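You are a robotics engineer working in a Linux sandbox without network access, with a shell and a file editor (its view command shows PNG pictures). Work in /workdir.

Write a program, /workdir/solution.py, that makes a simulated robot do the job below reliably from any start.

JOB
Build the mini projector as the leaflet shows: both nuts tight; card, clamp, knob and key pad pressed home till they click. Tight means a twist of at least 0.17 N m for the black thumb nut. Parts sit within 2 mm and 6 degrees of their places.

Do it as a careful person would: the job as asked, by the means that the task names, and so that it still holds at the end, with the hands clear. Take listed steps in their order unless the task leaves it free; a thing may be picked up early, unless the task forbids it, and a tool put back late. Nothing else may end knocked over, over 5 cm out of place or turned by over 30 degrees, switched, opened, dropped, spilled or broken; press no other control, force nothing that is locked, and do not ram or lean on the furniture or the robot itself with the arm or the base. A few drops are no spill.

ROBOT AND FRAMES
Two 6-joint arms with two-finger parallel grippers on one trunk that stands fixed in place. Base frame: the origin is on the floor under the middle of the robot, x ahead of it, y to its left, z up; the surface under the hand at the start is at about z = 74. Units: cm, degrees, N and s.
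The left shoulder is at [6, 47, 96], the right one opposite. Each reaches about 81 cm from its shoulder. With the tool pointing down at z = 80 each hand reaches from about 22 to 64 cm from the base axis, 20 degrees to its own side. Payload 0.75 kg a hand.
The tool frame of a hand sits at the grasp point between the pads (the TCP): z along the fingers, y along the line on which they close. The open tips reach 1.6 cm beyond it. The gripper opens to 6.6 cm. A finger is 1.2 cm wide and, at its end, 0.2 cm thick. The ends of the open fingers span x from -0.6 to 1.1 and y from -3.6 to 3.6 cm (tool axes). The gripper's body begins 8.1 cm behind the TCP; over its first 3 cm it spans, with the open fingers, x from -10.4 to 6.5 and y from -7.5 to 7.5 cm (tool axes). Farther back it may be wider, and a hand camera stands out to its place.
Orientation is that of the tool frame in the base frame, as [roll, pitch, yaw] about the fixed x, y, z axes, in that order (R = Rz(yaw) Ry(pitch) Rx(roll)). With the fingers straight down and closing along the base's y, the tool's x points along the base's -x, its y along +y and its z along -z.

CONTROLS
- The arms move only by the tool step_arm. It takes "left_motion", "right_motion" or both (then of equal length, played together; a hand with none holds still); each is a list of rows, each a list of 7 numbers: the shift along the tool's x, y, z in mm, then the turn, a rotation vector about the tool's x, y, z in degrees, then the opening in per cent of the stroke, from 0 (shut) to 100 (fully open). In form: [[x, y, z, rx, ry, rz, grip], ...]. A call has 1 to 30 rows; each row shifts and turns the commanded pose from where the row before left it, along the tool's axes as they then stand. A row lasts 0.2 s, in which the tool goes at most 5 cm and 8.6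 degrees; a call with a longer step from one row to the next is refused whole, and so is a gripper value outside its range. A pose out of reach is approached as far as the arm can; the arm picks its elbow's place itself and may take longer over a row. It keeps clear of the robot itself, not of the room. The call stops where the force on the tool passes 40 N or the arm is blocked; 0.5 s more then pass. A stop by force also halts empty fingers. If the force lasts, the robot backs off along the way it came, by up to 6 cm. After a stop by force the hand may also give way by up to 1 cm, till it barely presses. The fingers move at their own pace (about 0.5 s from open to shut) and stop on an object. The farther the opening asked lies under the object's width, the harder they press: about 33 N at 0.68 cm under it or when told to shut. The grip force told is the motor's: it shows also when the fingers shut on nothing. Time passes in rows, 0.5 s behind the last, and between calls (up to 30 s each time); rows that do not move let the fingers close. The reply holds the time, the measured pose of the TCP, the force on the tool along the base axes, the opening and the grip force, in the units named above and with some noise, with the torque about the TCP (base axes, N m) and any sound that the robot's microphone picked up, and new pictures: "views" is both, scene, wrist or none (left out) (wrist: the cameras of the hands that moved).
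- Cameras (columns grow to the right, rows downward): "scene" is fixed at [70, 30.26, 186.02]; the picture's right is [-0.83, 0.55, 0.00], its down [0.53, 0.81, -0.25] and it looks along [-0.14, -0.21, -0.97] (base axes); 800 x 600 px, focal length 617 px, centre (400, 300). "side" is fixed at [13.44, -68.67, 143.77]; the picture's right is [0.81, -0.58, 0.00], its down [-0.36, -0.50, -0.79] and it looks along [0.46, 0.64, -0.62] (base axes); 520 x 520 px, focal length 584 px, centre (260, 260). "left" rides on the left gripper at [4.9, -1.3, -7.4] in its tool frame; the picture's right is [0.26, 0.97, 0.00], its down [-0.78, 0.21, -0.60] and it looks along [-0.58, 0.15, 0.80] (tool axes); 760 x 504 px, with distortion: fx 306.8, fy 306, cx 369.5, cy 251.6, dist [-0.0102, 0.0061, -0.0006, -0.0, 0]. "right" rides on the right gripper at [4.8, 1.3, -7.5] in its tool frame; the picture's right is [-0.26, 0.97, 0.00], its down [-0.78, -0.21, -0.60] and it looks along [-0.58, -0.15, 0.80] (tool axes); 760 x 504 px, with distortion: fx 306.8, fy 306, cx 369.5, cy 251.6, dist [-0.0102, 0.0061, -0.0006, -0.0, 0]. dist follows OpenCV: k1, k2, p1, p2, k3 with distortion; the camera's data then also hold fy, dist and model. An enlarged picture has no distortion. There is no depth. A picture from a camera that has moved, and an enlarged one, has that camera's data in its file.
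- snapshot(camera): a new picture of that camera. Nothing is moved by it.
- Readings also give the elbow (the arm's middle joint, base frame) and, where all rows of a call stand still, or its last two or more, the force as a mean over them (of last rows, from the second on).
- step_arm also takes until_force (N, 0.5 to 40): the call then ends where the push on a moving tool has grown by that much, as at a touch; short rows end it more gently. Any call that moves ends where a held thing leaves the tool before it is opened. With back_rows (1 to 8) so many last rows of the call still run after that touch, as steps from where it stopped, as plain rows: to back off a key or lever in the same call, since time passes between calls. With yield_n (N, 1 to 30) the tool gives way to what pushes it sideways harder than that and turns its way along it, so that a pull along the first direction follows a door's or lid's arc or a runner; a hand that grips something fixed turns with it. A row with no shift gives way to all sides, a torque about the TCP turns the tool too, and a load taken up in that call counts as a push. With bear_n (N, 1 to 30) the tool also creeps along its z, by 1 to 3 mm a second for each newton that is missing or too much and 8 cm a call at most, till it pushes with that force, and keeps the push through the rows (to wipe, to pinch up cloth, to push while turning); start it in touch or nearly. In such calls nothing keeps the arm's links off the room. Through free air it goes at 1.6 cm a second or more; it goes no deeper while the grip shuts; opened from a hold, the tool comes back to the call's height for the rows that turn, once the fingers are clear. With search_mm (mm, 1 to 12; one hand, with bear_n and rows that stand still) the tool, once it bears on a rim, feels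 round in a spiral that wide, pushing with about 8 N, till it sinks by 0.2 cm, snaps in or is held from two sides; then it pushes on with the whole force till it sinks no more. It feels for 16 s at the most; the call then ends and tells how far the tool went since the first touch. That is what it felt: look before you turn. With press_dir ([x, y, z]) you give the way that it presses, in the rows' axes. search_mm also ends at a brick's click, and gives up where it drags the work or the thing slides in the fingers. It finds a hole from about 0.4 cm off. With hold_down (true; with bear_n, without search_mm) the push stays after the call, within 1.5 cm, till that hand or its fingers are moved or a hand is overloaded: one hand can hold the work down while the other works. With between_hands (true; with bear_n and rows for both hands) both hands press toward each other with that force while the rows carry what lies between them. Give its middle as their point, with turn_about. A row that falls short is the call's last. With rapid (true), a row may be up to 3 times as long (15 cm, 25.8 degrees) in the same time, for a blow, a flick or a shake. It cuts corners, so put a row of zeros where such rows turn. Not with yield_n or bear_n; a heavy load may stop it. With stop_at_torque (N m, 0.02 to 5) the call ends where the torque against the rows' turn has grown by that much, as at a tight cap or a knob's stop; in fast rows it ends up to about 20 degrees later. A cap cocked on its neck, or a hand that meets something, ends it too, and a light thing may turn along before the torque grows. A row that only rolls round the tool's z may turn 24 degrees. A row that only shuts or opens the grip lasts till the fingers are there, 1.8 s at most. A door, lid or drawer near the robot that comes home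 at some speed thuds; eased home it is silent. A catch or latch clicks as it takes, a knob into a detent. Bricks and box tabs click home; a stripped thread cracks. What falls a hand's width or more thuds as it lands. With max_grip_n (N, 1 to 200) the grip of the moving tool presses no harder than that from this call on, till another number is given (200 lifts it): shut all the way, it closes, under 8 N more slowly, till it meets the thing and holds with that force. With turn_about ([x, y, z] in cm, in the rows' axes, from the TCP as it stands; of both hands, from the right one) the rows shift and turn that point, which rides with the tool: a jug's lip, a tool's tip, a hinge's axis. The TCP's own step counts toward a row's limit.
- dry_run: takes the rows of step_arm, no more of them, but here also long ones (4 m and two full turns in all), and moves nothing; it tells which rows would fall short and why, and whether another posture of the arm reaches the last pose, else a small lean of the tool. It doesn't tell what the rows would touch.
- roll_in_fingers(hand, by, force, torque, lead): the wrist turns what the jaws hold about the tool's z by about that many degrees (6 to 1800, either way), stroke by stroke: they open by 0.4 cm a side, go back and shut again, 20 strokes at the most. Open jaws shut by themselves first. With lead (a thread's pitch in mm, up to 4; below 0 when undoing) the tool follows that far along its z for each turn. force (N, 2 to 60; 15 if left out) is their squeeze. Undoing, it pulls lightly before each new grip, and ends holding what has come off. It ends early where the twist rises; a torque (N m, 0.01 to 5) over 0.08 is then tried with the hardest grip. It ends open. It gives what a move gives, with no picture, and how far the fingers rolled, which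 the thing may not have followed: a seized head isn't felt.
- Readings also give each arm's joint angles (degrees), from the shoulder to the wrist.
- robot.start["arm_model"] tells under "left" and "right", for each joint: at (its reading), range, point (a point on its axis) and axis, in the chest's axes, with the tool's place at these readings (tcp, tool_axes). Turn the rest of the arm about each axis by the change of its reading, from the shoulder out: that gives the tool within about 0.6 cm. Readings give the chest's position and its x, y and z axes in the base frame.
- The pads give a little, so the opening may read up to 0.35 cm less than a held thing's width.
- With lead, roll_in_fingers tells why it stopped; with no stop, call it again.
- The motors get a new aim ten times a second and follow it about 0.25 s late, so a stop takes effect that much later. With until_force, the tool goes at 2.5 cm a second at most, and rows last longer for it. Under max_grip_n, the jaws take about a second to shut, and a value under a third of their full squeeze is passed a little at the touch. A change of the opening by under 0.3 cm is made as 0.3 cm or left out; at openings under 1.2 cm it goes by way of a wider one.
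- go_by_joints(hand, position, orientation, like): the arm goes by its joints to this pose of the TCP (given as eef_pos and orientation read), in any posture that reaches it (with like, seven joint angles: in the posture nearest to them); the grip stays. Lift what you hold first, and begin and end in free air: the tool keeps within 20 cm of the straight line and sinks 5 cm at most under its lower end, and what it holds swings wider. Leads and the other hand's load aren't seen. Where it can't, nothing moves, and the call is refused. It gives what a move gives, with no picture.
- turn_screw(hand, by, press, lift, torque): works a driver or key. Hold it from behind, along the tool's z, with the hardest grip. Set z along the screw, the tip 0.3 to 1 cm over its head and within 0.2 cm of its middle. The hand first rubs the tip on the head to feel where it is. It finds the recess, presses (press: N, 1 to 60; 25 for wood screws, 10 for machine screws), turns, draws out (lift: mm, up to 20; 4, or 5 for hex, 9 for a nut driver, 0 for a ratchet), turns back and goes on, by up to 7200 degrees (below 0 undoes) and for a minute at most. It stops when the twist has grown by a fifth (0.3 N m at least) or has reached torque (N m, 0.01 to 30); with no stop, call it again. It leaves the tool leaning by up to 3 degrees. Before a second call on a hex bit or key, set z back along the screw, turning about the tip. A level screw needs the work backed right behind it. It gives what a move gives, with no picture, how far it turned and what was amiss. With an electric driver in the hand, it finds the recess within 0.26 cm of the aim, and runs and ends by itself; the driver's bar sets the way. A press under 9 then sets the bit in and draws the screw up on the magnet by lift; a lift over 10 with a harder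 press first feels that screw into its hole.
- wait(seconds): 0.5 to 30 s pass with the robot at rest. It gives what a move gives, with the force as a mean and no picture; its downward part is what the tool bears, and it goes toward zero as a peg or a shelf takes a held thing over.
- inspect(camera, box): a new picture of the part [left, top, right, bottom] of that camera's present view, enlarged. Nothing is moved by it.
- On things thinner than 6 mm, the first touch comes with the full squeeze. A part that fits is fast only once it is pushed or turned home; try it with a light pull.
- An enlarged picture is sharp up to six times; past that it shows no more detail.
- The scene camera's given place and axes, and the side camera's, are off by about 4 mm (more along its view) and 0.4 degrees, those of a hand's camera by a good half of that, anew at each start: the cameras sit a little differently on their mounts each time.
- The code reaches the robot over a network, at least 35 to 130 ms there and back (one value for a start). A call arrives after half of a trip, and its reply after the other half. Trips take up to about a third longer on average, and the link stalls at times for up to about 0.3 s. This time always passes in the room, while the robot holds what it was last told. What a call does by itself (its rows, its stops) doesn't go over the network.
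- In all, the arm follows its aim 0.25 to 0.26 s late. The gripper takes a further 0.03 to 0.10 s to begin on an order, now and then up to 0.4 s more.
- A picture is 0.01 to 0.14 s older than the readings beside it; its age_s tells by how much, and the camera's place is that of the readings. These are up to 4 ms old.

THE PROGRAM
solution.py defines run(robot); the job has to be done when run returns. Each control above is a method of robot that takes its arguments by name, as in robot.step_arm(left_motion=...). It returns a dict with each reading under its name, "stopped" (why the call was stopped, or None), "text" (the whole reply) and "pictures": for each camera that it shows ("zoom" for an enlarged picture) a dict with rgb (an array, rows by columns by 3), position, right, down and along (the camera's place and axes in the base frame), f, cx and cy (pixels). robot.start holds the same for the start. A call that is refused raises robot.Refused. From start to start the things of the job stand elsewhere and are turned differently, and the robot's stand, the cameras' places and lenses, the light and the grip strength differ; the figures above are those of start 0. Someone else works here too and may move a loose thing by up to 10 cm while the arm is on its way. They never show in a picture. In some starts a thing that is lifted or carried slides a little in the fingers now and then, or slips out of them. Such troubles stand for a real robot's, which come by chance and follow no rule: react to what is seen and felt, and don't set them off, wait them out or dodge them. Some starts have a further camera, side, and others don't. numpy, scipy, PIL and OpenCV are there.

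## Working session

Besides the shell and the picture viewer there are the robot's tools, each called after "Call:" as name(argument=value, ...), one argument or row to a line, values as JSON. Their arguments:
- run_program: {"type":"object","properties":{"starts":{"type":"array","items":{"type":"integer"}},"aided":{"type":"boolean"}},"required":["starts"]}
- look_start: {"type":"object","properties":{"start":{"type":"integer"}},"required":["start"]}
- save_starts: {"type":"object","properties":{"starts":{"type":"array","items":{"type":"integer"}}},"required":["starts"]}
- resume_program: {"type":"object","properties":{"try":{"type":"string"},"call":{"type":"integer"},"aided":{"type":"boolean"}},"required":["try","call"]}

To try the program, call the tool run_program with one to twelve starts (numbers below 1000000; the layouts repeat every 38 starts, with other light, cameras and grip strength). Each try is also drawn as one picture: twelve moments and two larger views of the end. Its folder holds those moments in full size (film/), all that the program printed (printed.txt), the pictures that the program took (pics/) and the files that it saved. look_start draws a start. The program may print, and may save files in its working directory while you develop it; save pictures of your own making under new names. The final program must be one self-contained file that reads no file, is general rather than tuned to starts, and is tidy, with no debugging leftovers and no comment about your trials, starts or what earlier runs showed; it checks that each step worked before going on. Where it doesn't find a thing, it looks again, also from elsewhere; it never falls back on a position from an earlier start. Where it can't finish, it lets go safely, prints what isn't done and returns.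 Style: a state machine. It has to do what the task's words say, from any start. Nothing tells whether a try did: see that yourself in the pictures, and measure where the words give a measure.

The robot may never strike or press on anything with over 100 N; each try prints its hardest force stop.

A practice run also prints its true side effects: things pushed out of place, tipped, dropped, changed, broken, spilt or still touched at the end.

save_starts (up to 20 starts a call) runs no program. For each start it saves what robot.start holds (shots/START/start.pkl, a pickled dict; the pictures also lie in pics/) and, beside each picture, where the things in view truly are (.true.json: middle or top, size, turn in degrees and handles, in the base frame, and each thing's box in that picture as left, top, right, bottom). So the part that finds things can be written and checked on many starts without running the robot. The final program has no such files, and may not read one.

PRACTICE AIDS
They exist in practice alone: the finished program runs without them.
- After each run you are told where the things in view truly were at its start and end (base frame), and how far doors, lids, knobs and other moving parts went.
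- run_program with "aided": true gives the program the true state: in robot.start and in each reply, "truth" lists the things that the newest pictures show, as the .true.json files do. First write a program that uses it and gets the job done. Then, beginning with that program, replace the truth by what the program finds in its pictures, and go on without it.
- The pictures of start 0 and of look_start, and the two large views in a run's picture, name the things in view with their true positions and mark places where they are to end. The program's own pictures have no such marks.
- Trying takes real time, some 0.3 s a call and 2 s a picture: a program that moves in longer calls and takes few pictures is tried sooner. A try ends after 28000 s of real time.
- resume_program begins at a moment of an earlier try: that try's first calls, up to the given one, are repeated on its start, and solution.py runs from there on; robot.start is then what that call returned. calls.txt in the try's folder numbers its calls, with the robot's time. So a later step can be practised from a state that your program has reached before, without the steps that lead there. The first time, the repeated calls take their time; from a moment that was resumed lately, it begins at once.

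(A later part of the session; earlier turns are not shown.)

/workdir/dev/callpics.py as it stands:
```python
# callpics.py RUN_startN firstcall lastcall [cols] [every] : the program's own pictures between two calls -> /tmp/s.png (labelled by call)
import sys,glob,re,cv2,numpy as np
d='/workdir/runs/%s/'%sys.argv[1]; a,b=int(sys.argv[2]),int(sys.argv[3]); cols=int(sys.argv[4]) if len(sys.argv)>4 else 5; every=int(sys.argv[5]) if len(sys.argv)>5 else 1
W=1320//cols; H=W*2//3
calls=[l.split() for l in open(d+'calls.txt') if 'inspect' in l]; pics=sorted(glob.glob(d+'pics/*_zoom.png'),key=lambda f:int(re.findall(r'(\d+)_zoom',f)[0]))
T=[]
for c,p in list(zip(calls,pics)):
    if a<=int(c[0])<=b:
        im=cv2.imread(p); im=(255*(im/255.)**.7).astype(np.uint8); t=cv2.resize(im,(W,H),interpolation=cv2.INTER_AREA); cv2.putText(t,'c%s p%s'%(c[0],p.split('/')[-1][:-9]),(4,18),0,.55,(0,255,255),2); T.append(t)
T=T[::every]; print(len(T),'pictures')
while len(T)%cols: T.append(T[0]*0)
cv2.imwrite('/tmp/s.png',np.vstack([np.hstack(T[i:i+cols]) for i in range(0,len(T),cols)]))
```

View /tmp/s.png

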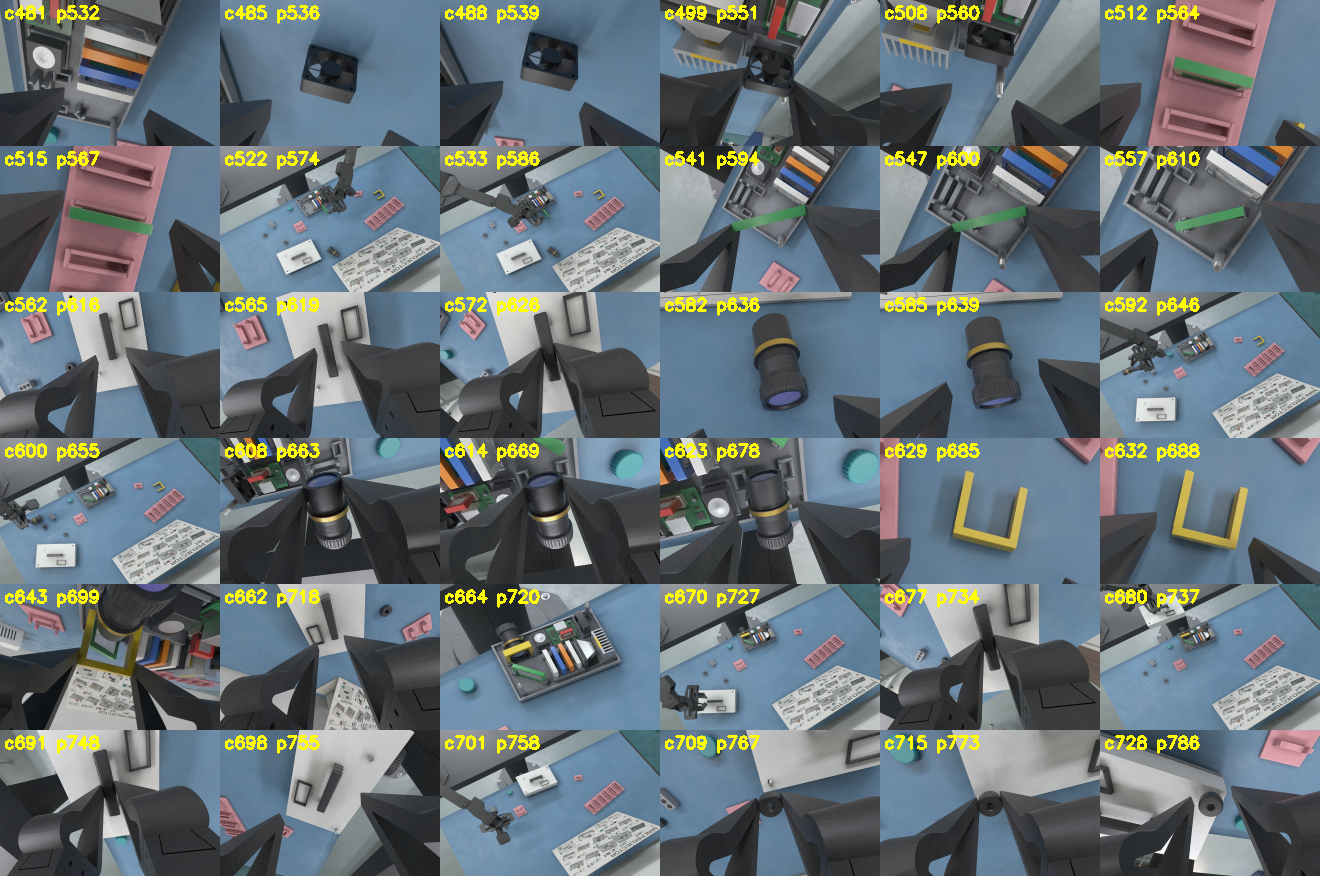

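```bash
cd /workdir && export OMP_NUM_THREADS=1 && sed -n 632,666p runs/072_start165/calls.txt | tr '\n' ';'; python dev/callpics.py 072_start165 622 671 4 1; sed -n 1,345p src/70_plan.py
```

```text
632 1125.7 s inspect;633 1127.0 s step_arm;634 1128.1 s step_arm;635 1129.1 s step_arm;636 1130.1 s step_arm;637 1131.0 s step_arm;638 1132.2 s step_arm;639 1134.5 s step_arm;640 1140.4 s step_arm;641 1140.5 s inspect;642 1143.0 s step_arm;643 1143.0 s inspect;644 1144.3 s step_arm;645 1145.3 s step_arm;646 1146.4 s step_arm;647 1150.2 s step_arm;648 1150.2 s inspect;649 1151.3 s step_arm;650 1152.1 s step_arm;651 1153.1 s step_arm;652 1153.8 s step_arm;653 1154.8 s step_arm;654 1155.6 s step_arm;655 1156.7 s step_arm;656 1158.7 s step_arm;657 1160.5 s step_arm;658 1161.2 s go_by_joints;659 1167.9 s step_arm;660 1170.9 s step_arm;661 1176.9 s step_arm;662 1176.9 s inspect;663 1177.1 s inspect;664 1177.2 s inspect;665 1178.4 s step_arm;666 1179.6 s step_arm;13 pictures


# ---------------------------------------------------------------- choosing grips, hands and places

TRAVEL_HEIGHT = TABLE + 9.0
LEANS = (0, 12, 25, 37, 45, 52, 65, 78)
HAND_CORNERS = np.array([(x, s * y, z) for s in (1, -1) for x, y, z in (
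    (-0.143, 0, TIP), (0.855, 0, TIP), (-2.8, 3.3, -5), (2.9, 3.3, -4.6), (-2.2, 7.6, -7.6), (3, 7.6, -7.6), (7, 3.5, -6.6), (-10.4, 4, -8.1))])
GRIP = np.dtype([("pose", float, (4, 4)), ("axis", float, 3), ("width", float), ("span", float), ("cost", float), ("dip", float)])
REGRASP, LEDGE_GUARD = 2.0, 1.4

Leg = collections.namedtuple("Leg", "hand grip spare goal final")


@functools.lru_cache(maxsize=None)
def grips_of(name, makeshift=False):
    """Tool poses in a kind's own frame. Makeshift grips meet its faces at an angle, or take it by its very edge,
    and only serve to fetch it."""
    kind, grips = KINDS[name], []
    closing, half = (turn(2, 90), np.eye(4), turn(0, 90)), (kind.shape.high - kind.shape.low) / 2
    point = PINCH * (0, 1, 1) if name == "nut" else PINCH
    spins = kind.twins[:len(kind.twins) // 2] if len(kind.twins) > 2 else [np.eye(4)]
    slants = list(itertools.product((0, 2), (-45, -30, -15, 15, 30, 45))) if makeshift else [(0, 0)]
    pinches = [*itertools.product(kind.pinches, slants)] + [(pinch, (0, 0)) for pinch in edge_pinches(kind) if makeshift]
    for ((axis, middle, width, cost), (about, slant)), spin in itertools.product(pinches, spins):
        face = np.abs(closing[axis][:3, 2 - about]) @ half
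        span = width / math.cos(slant * DEG) + 1.2 * abs(math.tan(slant * DEG))
        if span < FULL_OPENING - 0.6 and width / 2 * abs(math.tan(slant * DEG)) < face:
            base = spin @ shift(*middle) @ closing[axis]
            grips += [(base @ turn(about, slant) @ turn(1, quarter + lean) @ flip @ shift(*-point), base[:3, 1], width, span,
                       cost + abs(slant) / 15, 0) for quarter, lean, flip in itertools.product(range(0, 360, 90), LEANS, HALF_TURN)]
    return np.array(grips, GRIP).view(np.recarray)


def edge_pinches(kind):
    """A small kind's pinches moved out toward its edges and corners, where it still is as wide as they expect."""
    shape, found = kind.shape, []
    for axis, middle, width, cost in () if kind.large else kind.pinches:
        places = [[at] if k == axis else [at, shape.low[k] + 0.4, shape.high[k] - 0.4] for k, at in enumerate(middle)]
        for place in itertools.product(*places):
            pads = [np.add(place, side * (width / 2 - 0.1) * np.eye(3)[axis])[None] for side in (1, -1)]
            if np.abs(np.subtract(place, middle)).max() > 0.2 and all(shape.distance(pad, 1.0) < 0.08 for pad in pads):
                found.append((axis, place, width, cost + 0.7 + np.linalg.norm(np.subtract(place, shape.centre)) / 4))
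    return found


def lift_for(shape, poses):
    """How far a thing has to be lifted to pass over all others."""
    return np.maximum(5.0, TRAVEL_HEIGHT - (poses[..., 2, :3] @ shape.vertices.T).min(-1) - poses[..., 2, 3])


def way_out(tool):
    """The steepest way up that runs along the fingers' faces; from under the ledge, the way along the fingers."""
    x, _, z = apply(tool, HAND_CORNERS).T
    return -tool[:3, 2] if ((x < LEDGE_FRONT + LEDGE_GUARD) & (z < LEDGE_TOP)).any() else unit(UP - tool[2, 1] * tool[:3, 1])


def grip_costs(shape, poses, grips):
    """What it costs each hand to hold a thing at these poses with each grip, and to lift it from there."""
    upward = np.einsum("nk,gkj->ngj", poses[:, 2, :3], grips.pose[:, :3, 1:3])
    n, g = np.nonzero((np.abs(upward[..., 0]) < 0.7) & (upward[..., 1] < -0.48))
    low = poses[n] @ grips.pose[g]
    x, z = (low[:, k, :3] @ HAND_CORNERS.T + low[:, k, 3:] for k in (0, 2))
    tips, behind = HAND_CORNERS[:, 1] == 0, (x < LEDGE_FRONT + 0.4) & (z < LEDGE_TOP + 0.4)
    clear = z - tips * np.abs(low[:, 2, 1:2]) * (grips.span[g, None] / 2 + 0.45) > TABLE + np.where(tips, 0.1 - grips.dip[g, None], 0.6)
    clear = (clear & ~(behind & (z > LEDGE_UNDERSIDE - 0.4))).all(1)
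    n, g, low, behind = n[clear], g[clear], low[clear], behind[clear].any(1)
    high = low.copy()
    high[:, 2, 3] += lift_for(shape, poses)[n]
    costs = np.full((2, len(poses), len(grips)), np.inf, np.float32)
    for h, hand in enumerate(HANDS):
        costs[h, n, g] = np.maximum(strain(hand, low), strain(hand, high)) + grips.cost[g] + 3 * np.abs(low[:, 2, 1]) + behind
    return costs


def seat_costs(step, poses, grips):
    """Grip costs at a seat: a nut is held straight, and what is pressed home nearly so."""
    upright = -poses[:, 2, :3] @ grips.pose[:, :3, 2].T
    penalty = {"screw": np.where(upright > 0.995, 0, np.inf), "click": 6 * (1 - upright)}.get(step.finish, 2 * (1 - upright))
    return grip_costs(KINDS[step.name].shape, poses, grips) + penalty.astype(np.float32)


def squared(local, grip, share=1.0):
    """A thing's pose in the tool frame once the fingers have centred it and turned it by this share toward their faces."""
    middle, axis = apply(local @ grip.pose, PINCH), local[:3, :3] @ grip.axis
    swing = np.cross(axis, (0, np.sign(axis[1]), 0))
    swing = unit(swing) * math.asin(min(1.0, np.linalg.norm(swing))) * share
    return shift(*middle * (1, 0, 1)) @ from_twist(np.r_[0, 0, 0, swing]) @ shift(*-middle) @ local


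class Planner:
    """Finds how to bring a thing to its goal, setting it down to take it anew where one grip will not do."""

    def __init__(self, world):
        self.world = world

    def grips(self, thing):
        """The grips to choose from. If the thing is held, the last is the present one, whose tips may dip below its foot."""
        if not thing.held:
            return grips_of(thing.name)
        pose = inv(squared(thing.local, thing.grip))
        present = np.array([(pose, pose[:3, 1], thing.grip.width, thing.grip.width, 0, 0.4)], GRIP)
        return np.concatenate([grips_of(thing.name), present]).view(np.recarray)

    def start_costs(self, thing, grips):
        """What it costs each hand to take a thing where it is; a grip that has failed costs more."""
        if thing.held:
            costs = np.full((2, 1, len(grips)), np.inf, np.float32)
            costs[HANDS.index(thing.parent.parent.hand), 0, -1] = 0
            return costs
        costs = grip_costs(thing.shape, thing.pose[None], grips)
        failures = np.zeros_like(costs)
        for hand, pose in thing.shunned:
            failures[HANDS.index(hand)] += np.maximum(0, 1 - np.linalg.norm((grips.pose - pose)[:, :3, 1:3], axis=(1, 2)))
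        return costs + failures ** 2

    def stations(self, thing, rests, without=(), pitch=4.0, yaws=12, most=None):
        """Free poses on the table, and the room round each; with most, only at so many roomy and handy spots."""
        far = 12 * (thing.name == "cover")
        spots = np.array([shift(x, y) for x in np.arange(24, 60 + far, pitch) for y in np.arange(-36 - far, 46 + far, pitch)])
        room = self.world.room(spots[:, :2, 3], thing, *without)
        order = np.argsort(np.linalg.norm(np.abs(spots[:, :2, 3]) - (38, 12), axis=1) / 4 - np.minimum(room, 9))
        spots = spots[order[room[order] > (6 if thing.kind.large else 3)][:most]]
        turns = np.array([turn(2, 360 * k / yaws) @ rest for rest in rests for k in range(yaws)])
        poses = (spots[:, None] @ turns).reshape(-1, 4, 4)
        counts = (9, 6, 1) if thing.kind.large else (2, 2, 2)
        grid = np.array(list(itertools.product(*map(np.linspace, thing.shape.low, thing.shape.high, counts))))
        room = self.world.room(np.einsum("nij,kj->nki", poses[:, :2, :3], grid) + poses[:, None, :2, 3], thing, *without).min(1)
        return poses[room > 1.3], room[room > 1.3]

    def tightness(self, thing, pose, grip, spare, obstacles):
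        """The least gap between the hand and anything else on its way down to this grip."""
        shape, tool = jaws(round(grip.span + 0.1, 2), spare), pose @ grip.pose
        near = [(s, T) for s, T in obstacles if np.linalg.norm(apply(T, s.centre) - tool[:3, 3]) < s.radius + 22]
        least = 0.6
        if grip.span > grip.width and thing.kind.large:
            least = clearance(thing.shape, raised(tool @ squared(inv(grip.pose), grip), 0.5), near, least)
        for height in (0, 0.8, 1.6, 3, 5, 8):
            above = raised(tool, height, way_out(tool))
            passing = jaws(round(grip.span + 0.1 + spare / 2, 2)) if height or grip.span > grip.width else shape
            if least < 0 or clearance(passing, above, [(thing.shape, pose)], 0.1) < -0.02:
                return -1.0
            least = min(clearance(shape, above, near, least), clearance(PALM, above, near, least + 0.4) - 0.4)
        return least

    def check(self, thing, pose, grip, taking, obstacles):
        """The cost of the tight room for a grip at a pose, and how much wider than the thing the fingers may open."""
        options = []
        for spare, cost in ((min(1.6, FULL_OPENING - grip.span), 0), (0.7, 0.5)) if taking else ((0.4, 0),):
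            least = self.tightness(thing, pose, grip, round(spare, 1), obstacles)
            ledge = clearance(jaws(round(grip.span + 0.1 + spare, 1)), pose @ grip.pose, obstacles[:1], LEDGE_GUARD)
            cost += min(4.0, 10 * (LEDGE_GUARD - ledge))
            options.append((np.inf if least < 0.02 else cost + 2 * max(0, 1 - least / (0.5 if taking else 0.25)), spare))
            if options[-1][0] < 0.5:
                break
        return min(options)

    def search(self, thing, grips, goals, goal_costs, stations=np.zeros((0, 4, 4)), tolls=()):
        """The cheapest chain of at most three carries; grips are tested for room only once they are chosen."""
        nodes, ends, checked = np.concatenate([thing.pose[None], goals, stations]), 1 + len(goals), {}
        costs = np.concatenate([self.start_costs(thing, grips), goal_costs, grip_costs(thing.shape, stations, grips)], 1)
        usable = np.isfinite(costs).any((0, 1))
        costs, grips, tolls = costs[..., usable], grips[usable], np.r_[np.full(ends, np.inf), tolls].astype(np.float32)
        centres, roles = nodes[:, :3, :3] @ thing.shape.centre + nodes[:, :3, 3], np.digitize(np.arange(len(nodes)), (1, ends))
        obstacles = self.world.obstacles(thing)

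        def test(n, g):
            result = (0, 0) if thing.held and n == 0 else self.check(thing, nodes[n], grips[g], not 0 < n < ends, obstacles)
            twins = np.flatnonzero((np.abs(centres - centres[n]).max(1) < 0.01) & (roles == roles[n]))
            apart = np.abs(nodes[twins, None] @ grips.pose - nodes[n] @ grips.pose[g]).max((2, 3))
            for k, j in zip(*np.nonzero((apart < 0.01) & (grips.span == grips.span[g]))):
                if (twins[k], j) not in checked:
                    checked[twins[k], j] = result
                    costs[:, twins[k], j] += result[0]
            tolls[twins] += min(result[0], 1) / 4

        for _ in range(250 if len(grips) else 0):
            value = np.r_[np.inf, np.zeros(len(goals)), np.full(len(stations), np.inf)].astype(np.float32)
            onward, route, node = [costs + value[:, None]], [], 0
            for _ in range(2 if len(stations) else 0):
                value = np.minimum(value, (costs + onward[-1].min(1)[:, None]).min((0, 2)) + tolls)
                onward.append(costs + value[:, None])
            while onward and not 0 < node < ends:
                table = onward.pop()
                rest = table.min(1)
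                while True:
                    totals = costs[:, node] + rest
                    h, g = np.unravel_index(totals.argmin(), totals.shape)
                    if node or (0, g) in checked or np.isinf(totals[h, g]):
                        break
                    test(0, g)
                route.append((h, g, node, table[h, :, g].argmin(), totals[h, g]))
                node = route[-1][3]
            if np.isinf(route[0][4]):
                break
            fresh = {(n, g) for _, g, a, b, _ in route for n in (a, b)} - set(checked)
            if not fresh:
                return route[0][4], [Leg(HANDS[h], grips[g], checked[a, g][1], nodes[b], b < ends) for h, g, a, b, _ in route]
            for n, g in fresh:
                test(n, g)
        return np.inf, []

    def fetch(self, thing, goals, worth, final):
        """One carry with a makeshift grip to the best of these poses on the table."""
        grips = grips_of(thing.name, True)
        start = grip_costs(thing.shape, thing.pose[None], grips).min((0, 1))
        order, cost, legs = np.argsort(start)[:min(600, np.isfinite(start).sum())], np.inf, []
        for first in range(0, len(order), 150):
            some = grips[order[first:first + 150]]
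            cost, legs = self.search(thing, some, goals, grip_costs(thing.shape, goals, some) + worth[:, None].astype(np.float32))
            if legs:
                break
        return cost + REGRASP, [leg._replace(final=final) for leg in legs]

    def set_down(self, thing, rests, **choice):
        stations, room = self.stations(thing, rests, **choice)
        wobbly = np.where(stations[:, 2, 2] > 0.9, 0.5 * (thing.shape.high[:2].min() < 0.7), 0.2)
        return stations, REGRASP + wobbly + np.maximum(0, 1 - room / 4)

    def to_seat(self, thing, step, host):
        """The cost and legs of a plan for a step, trying the more roundabout ways only if need be."""
        grips, (fallen, lying) = self.grips(thing), thing.kind.rest_near(thing.pose)
        goals = host.pose @ step.seat @ np.array(thing.kind.twins)
        goal_costs = seat_costs(step, goals, grips)
        plans = [self.search(thing, grips, goals, goal_costs)]
        if plans[0][0] > 1.5 * REGRASP:
            plans.append(self.search(thing, grips, goals, goal_costs, *self.set_down(thing, [lying] + thing.kind.rests[:bool(fallen)])))
        if fallen and min(cost for cost, _ in plans) > 1e3:
            plans.append(self.turn_over(thing, lying))
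        limit = goal_costs.min() + (5 * (1 + thing.moves) + 4 * bool(fallen)) * REGRASP
        any_side = [rest @ twin for rest in thing.kind.rests for twin in thing.kind.twins]
        for rests, choice, ceiling in (([lying], {}, limit), (any_side, {"pitch": 8.0, "most": 6}, 1e3)):
            if min(cost for cost, _ in plans) > ceiling and thing.moves < 5 and not thing.held:
                stations, tolls = self.set_down(thing, rests, **choice)
                costs = grip_costs(thing.shape, stations, grips)
                onward = np.minimum((costs + goal_costs.min(1)[:, None]).min((0, 2)), costs.min((0, 2)) + goal_costs.min() + 3 * REGRASP)
                cost, legs = self.fetch(thing, stations, tolls + onward, False)
                plans.append((cost + 4 * REGRASP * bool(fallen), legs))
        return min(plans, key=lambda plan: plan[0])

    def turn_over(self, thing, lying):
        """A plan that lays a fallen thing on a side nearer to upright. It may be taken above its middle, and
        let go aslant where its weight brings it the rest of the way."""
        kind, grips = thing.kind, self.grips(thing)
        high = grips[:len(grips) - thing.held].copy()
        high.pose, high.cost = shift(*0.25 * lying[2, :3]) @ high.pose, high.cost + 0.5
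        grips = np.concatenate([high, grips]).view(np.recarray)
        grips = grips[(grips.pose[:, :3, 2] @ lying[2, :3] < -0.48) | (np.arange(len(grips)) == len(grips) - 1)]
        rests = np.array([rest @ twin for rest in kind.rests if rest[2, 2] > lying[2, 2] + 0.3 for twin in kind.twins[:12]])
        slants = [kind.laid(turn(axis, angle) @ rest) for rest in rests for axis in (0, 1) for angle in (12, -12, 26, -26)
                  if kind.poise(turn(axis, 1.7 * angle) @ rest) > 1.005 * kind.poise(turn(axis, angle) @ rest)]
        goals, tolls = self.set_down(thing, [*rests, *slants], pitch=8.0, most=6)
        nearness = (goals[:, 2, :3] @ rests[:, 2, :3].T).round(4)
        worth = tolls + 2 * REGRASP * (np.arccos(rests[nearness.argmax(1), 2, 2].round(4)) + np.arccos(nearness.max(1)))
        cost, legs = self.search(thing, grips, goals, grip_costs(thing.shape, goals, grips) + worth[:, None].astype(np.float32),
                                 *self.set_down(thing, [lying], pitch=8.0, most=8))
        return cost, [leg._replace(final=False) for leg in legs]

    def to_table(self, thing, goals, worth):
        """A plan that ends at the best of these poses on the table."""
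        grips = self.grips(thing)
        plan = self.search(thing, grips, goals, grip_costs(thing.shape, goals, grips) + worth[:, None].astype(np.float32))
        if plan[0] > worth.min(initial=0) + 3 * REGRASP and not thing.held:
            plan = min(plan, self.fetch(thing, goals, worth, True), key=lambda plan: plan[0])
        return plan

    def aside(self, thing):
        """A plan that takes a part to a free place where it is easily taken again."""
        stations, tolls = self.set_down(thing, [thing.kind.rest_near(thing.pose)[1]])
        costs = grip_costs(thing.shape, stations, grips_of(thing.name))
        return self.to_table(thing, stations, tolls + costs.min((0, 2)) + np.linalg.norm(stations[:, :2, 3] - thing.centre[:2], axis=1) / 50)

    def bench_costs(self, poses):
        """How awkward the leaflet's steps would be with the chassis at each of these poses."""
        seats, nearest = {"chassis": np.eye(4), "projector": np.eye(4)}, poses[:, 0, 3] - np.abs(poses[:, 0, :2]) @ KINDS["chassis"].shape.high[:2]
        total = np.maximum(0, 34 - poses[:, 0, 3]) / 6 + 3 * np.maximum(0, LEDGE_FRONT + 4.5 - nearest)
        for step in LEAFLET_STEPS:
            seats[step.name] = seats[step.host] @ step.seat
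            thing, grips = self.world.named(step.name), grips_of(step.name)
            fetch = np.array([np.linalg.norm(thing.centre[:2] - SHOULDER[hand][:2]) for hand in HANDS]) * thing.known
            fetch = (np.maximum(fetch - 55, 0) / 8) ** 2
            grips = grips[(grips.cost < 0.2) & (grips.pose[:, 2, 2] < -0.7)][:28]
            at_seat = seat_costs(step, poses @ seats[step.name], grips).min(2)
            total = total + np.minimum((at_seat + np.minimum(fetch - fetch.min(), REGRASP * (4 if thing.kind.large else 1))[:, None]).min(0), 30)
        return total

    def loose_parts(self):
        return [t for t in self.world.things if t.known and t.kind.pinches and not t.kind.large and not t.parent]

    def in_the_way(self, poses):
        """For each loose small part and each chassis pose, whether the part lies on that place."""
        loose = self.loose_parts()
        hits = np.zeros((len(loose), len(poses)), bool)
        for k, thing in enumerate(loose):
            points = apply(thing.pose, thing.shape.vertices)
            points = points[ConvexHull(points[:, :2]).vertices]
            local = np.einsum("nki,nij->nkj", points - poses[:, None, :3, 3], poses[:, :3, :2])
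            hits[k] = (np.abs(local) < KINDS["chassis"].shape.high[:2] + 1.3).all(2).any(1)
        return hits

    def ease(self, thing, obstacles):
        """The cost and the tool pose of the best way to take a thing where it lies among these obstacles."""
        grips, best, tool = grips_of(thing.name), np.inf, None
        costs = grip_costs(thing.shape, thing.pose[None], grips).min((0, 1))
        for g in np.argsort(costs)[:40]:
            cost = costs[g] + self.check(thing, thing.pose, grips[g], True, obstacles)[0] if costs[g] < best else np.inf
            if cost < best:
                best, tool = cost, thing.pose @ grips[g].pose
        return best, tool

    def blockers(self, wanted):
        """The loose things that may keep the hand from a part, each with the place that has to be free.
        First come those that alone stand in the way, then the part's neighbours."""
        near = [t for t in self.world.things if t.known and t.kind.pinches and not t.parent and t.moves < 4
                and t is not wanted and t.name != "chassis" and np.linalg.norm(t.centre - wanted.centre) < 20 + t.shape.radius]
        near.sort(key=lambda t: np.linalg.norm(t.centre - wanted.centre))
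        for thing in near if np.isinf(self.ease(wanted, self.world.obstacles(wanted))[0]) else ():
            cost, tool = self.ease(wanted, self.world.obstacles(wanted, thing))
            if np.isfinite(cost):
                yield thing, apply(tool, (0, 0, -7))
        for thing in near:
            if np.linalg.norm(thing.centre - wanted.centre) < 7 + 1.5 * wanted.shape.radius + thing.shape.radius / 2:
                yield thing, wanted.centre

    def shut_in(self, thing, chassis, bench):
        """Whether a loose part would be much harder to take with the finished projector standing at the bench."""
        if np.linalg.norm(thing.centre - bench[:3, 3]) > 28:
            return False
        others = self.world.obstacles(thing, chassis)
        return self.ease(thing, others + [(KINDS["projector"].shape, bench)])[0] > min(self.ease(thing, others)[0] + 1.2, 30)

    def bench(self, chassis):
        """Where the empty chassis should stand for the hands to reach all its seats."""
        poses, room = self.stations(chassis, chassis.kind.rests, self.loose_parts(), 2.0, 24)
        grips = grips_of("chassis")
        grips = grips[grips.pose[:, 2, 2] < -0.7]
        start = np.minimum(grip_costs(chassis.shape, chassis.pose[None], grips), 9)
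        worth = REGRASP * self.in_the_way(poses).sum(0) + 2 * np.maximum(0, 1 - room / 3)
        worth += (grip_costs(chassis.shape, poses, grips) + start).min((0, 2))
        rough = worth + np.linalg.norm(poses[:, :2, 3] - (36, 6), axis=1) / 2
        best = np.argsort(rough)[:600]
        worth = worth[best] + self.bench_costs(poses[best])
        now = self.bench_costs(chassis.pose[None])[0]
        note("bench", now, worth.min(initial=np.inf))
        return poses[best[worth.argmin()]] if worth.min(initial=np.inf) + REGRASP < now else chassis.pose
```

View /tmp/s.png

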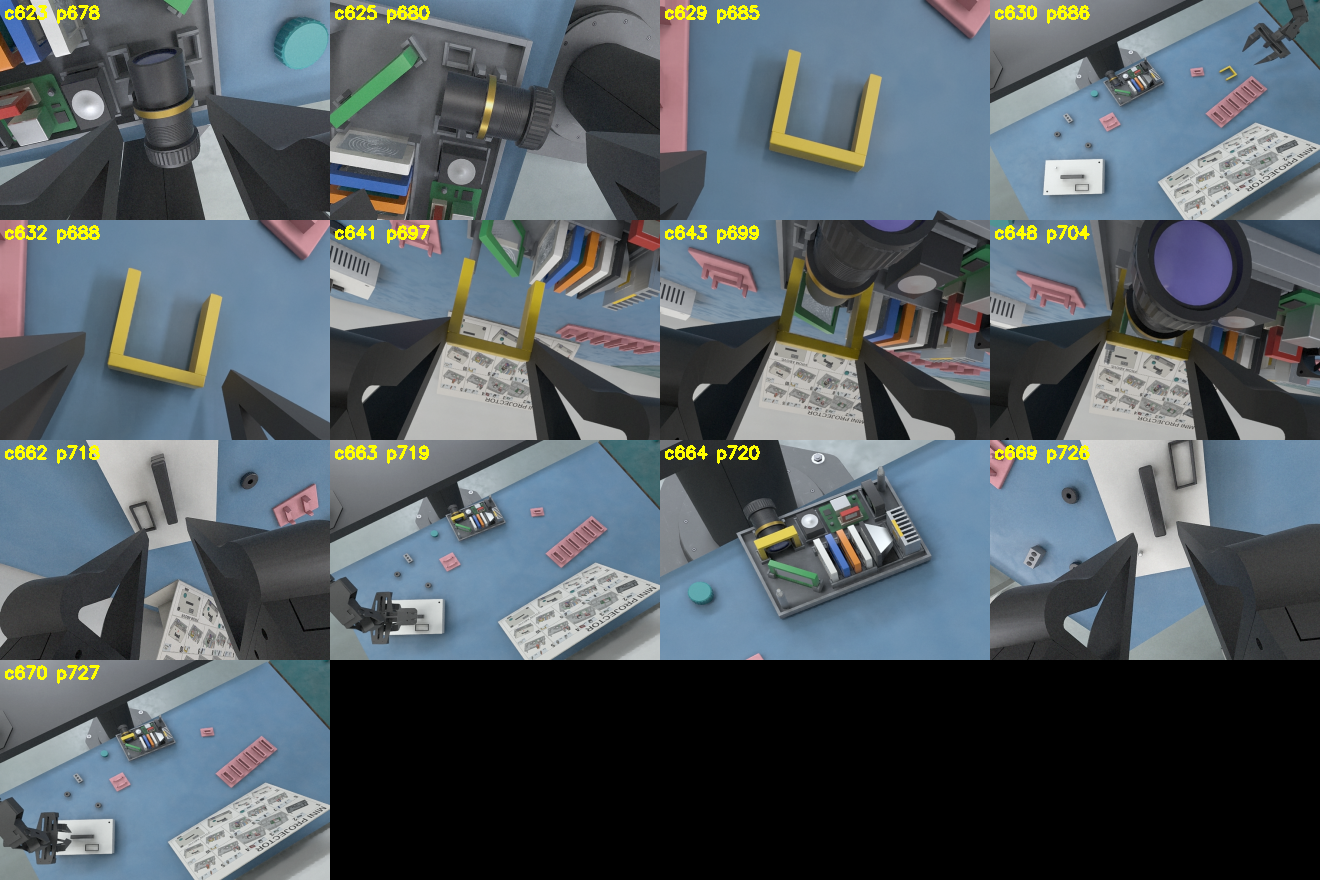

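```bash
cd /workdir && export OMP_NUM_THREADS=1 && python dev/callpics.py 072_start172 150 470 6 3
```

```text
32 pictures
```

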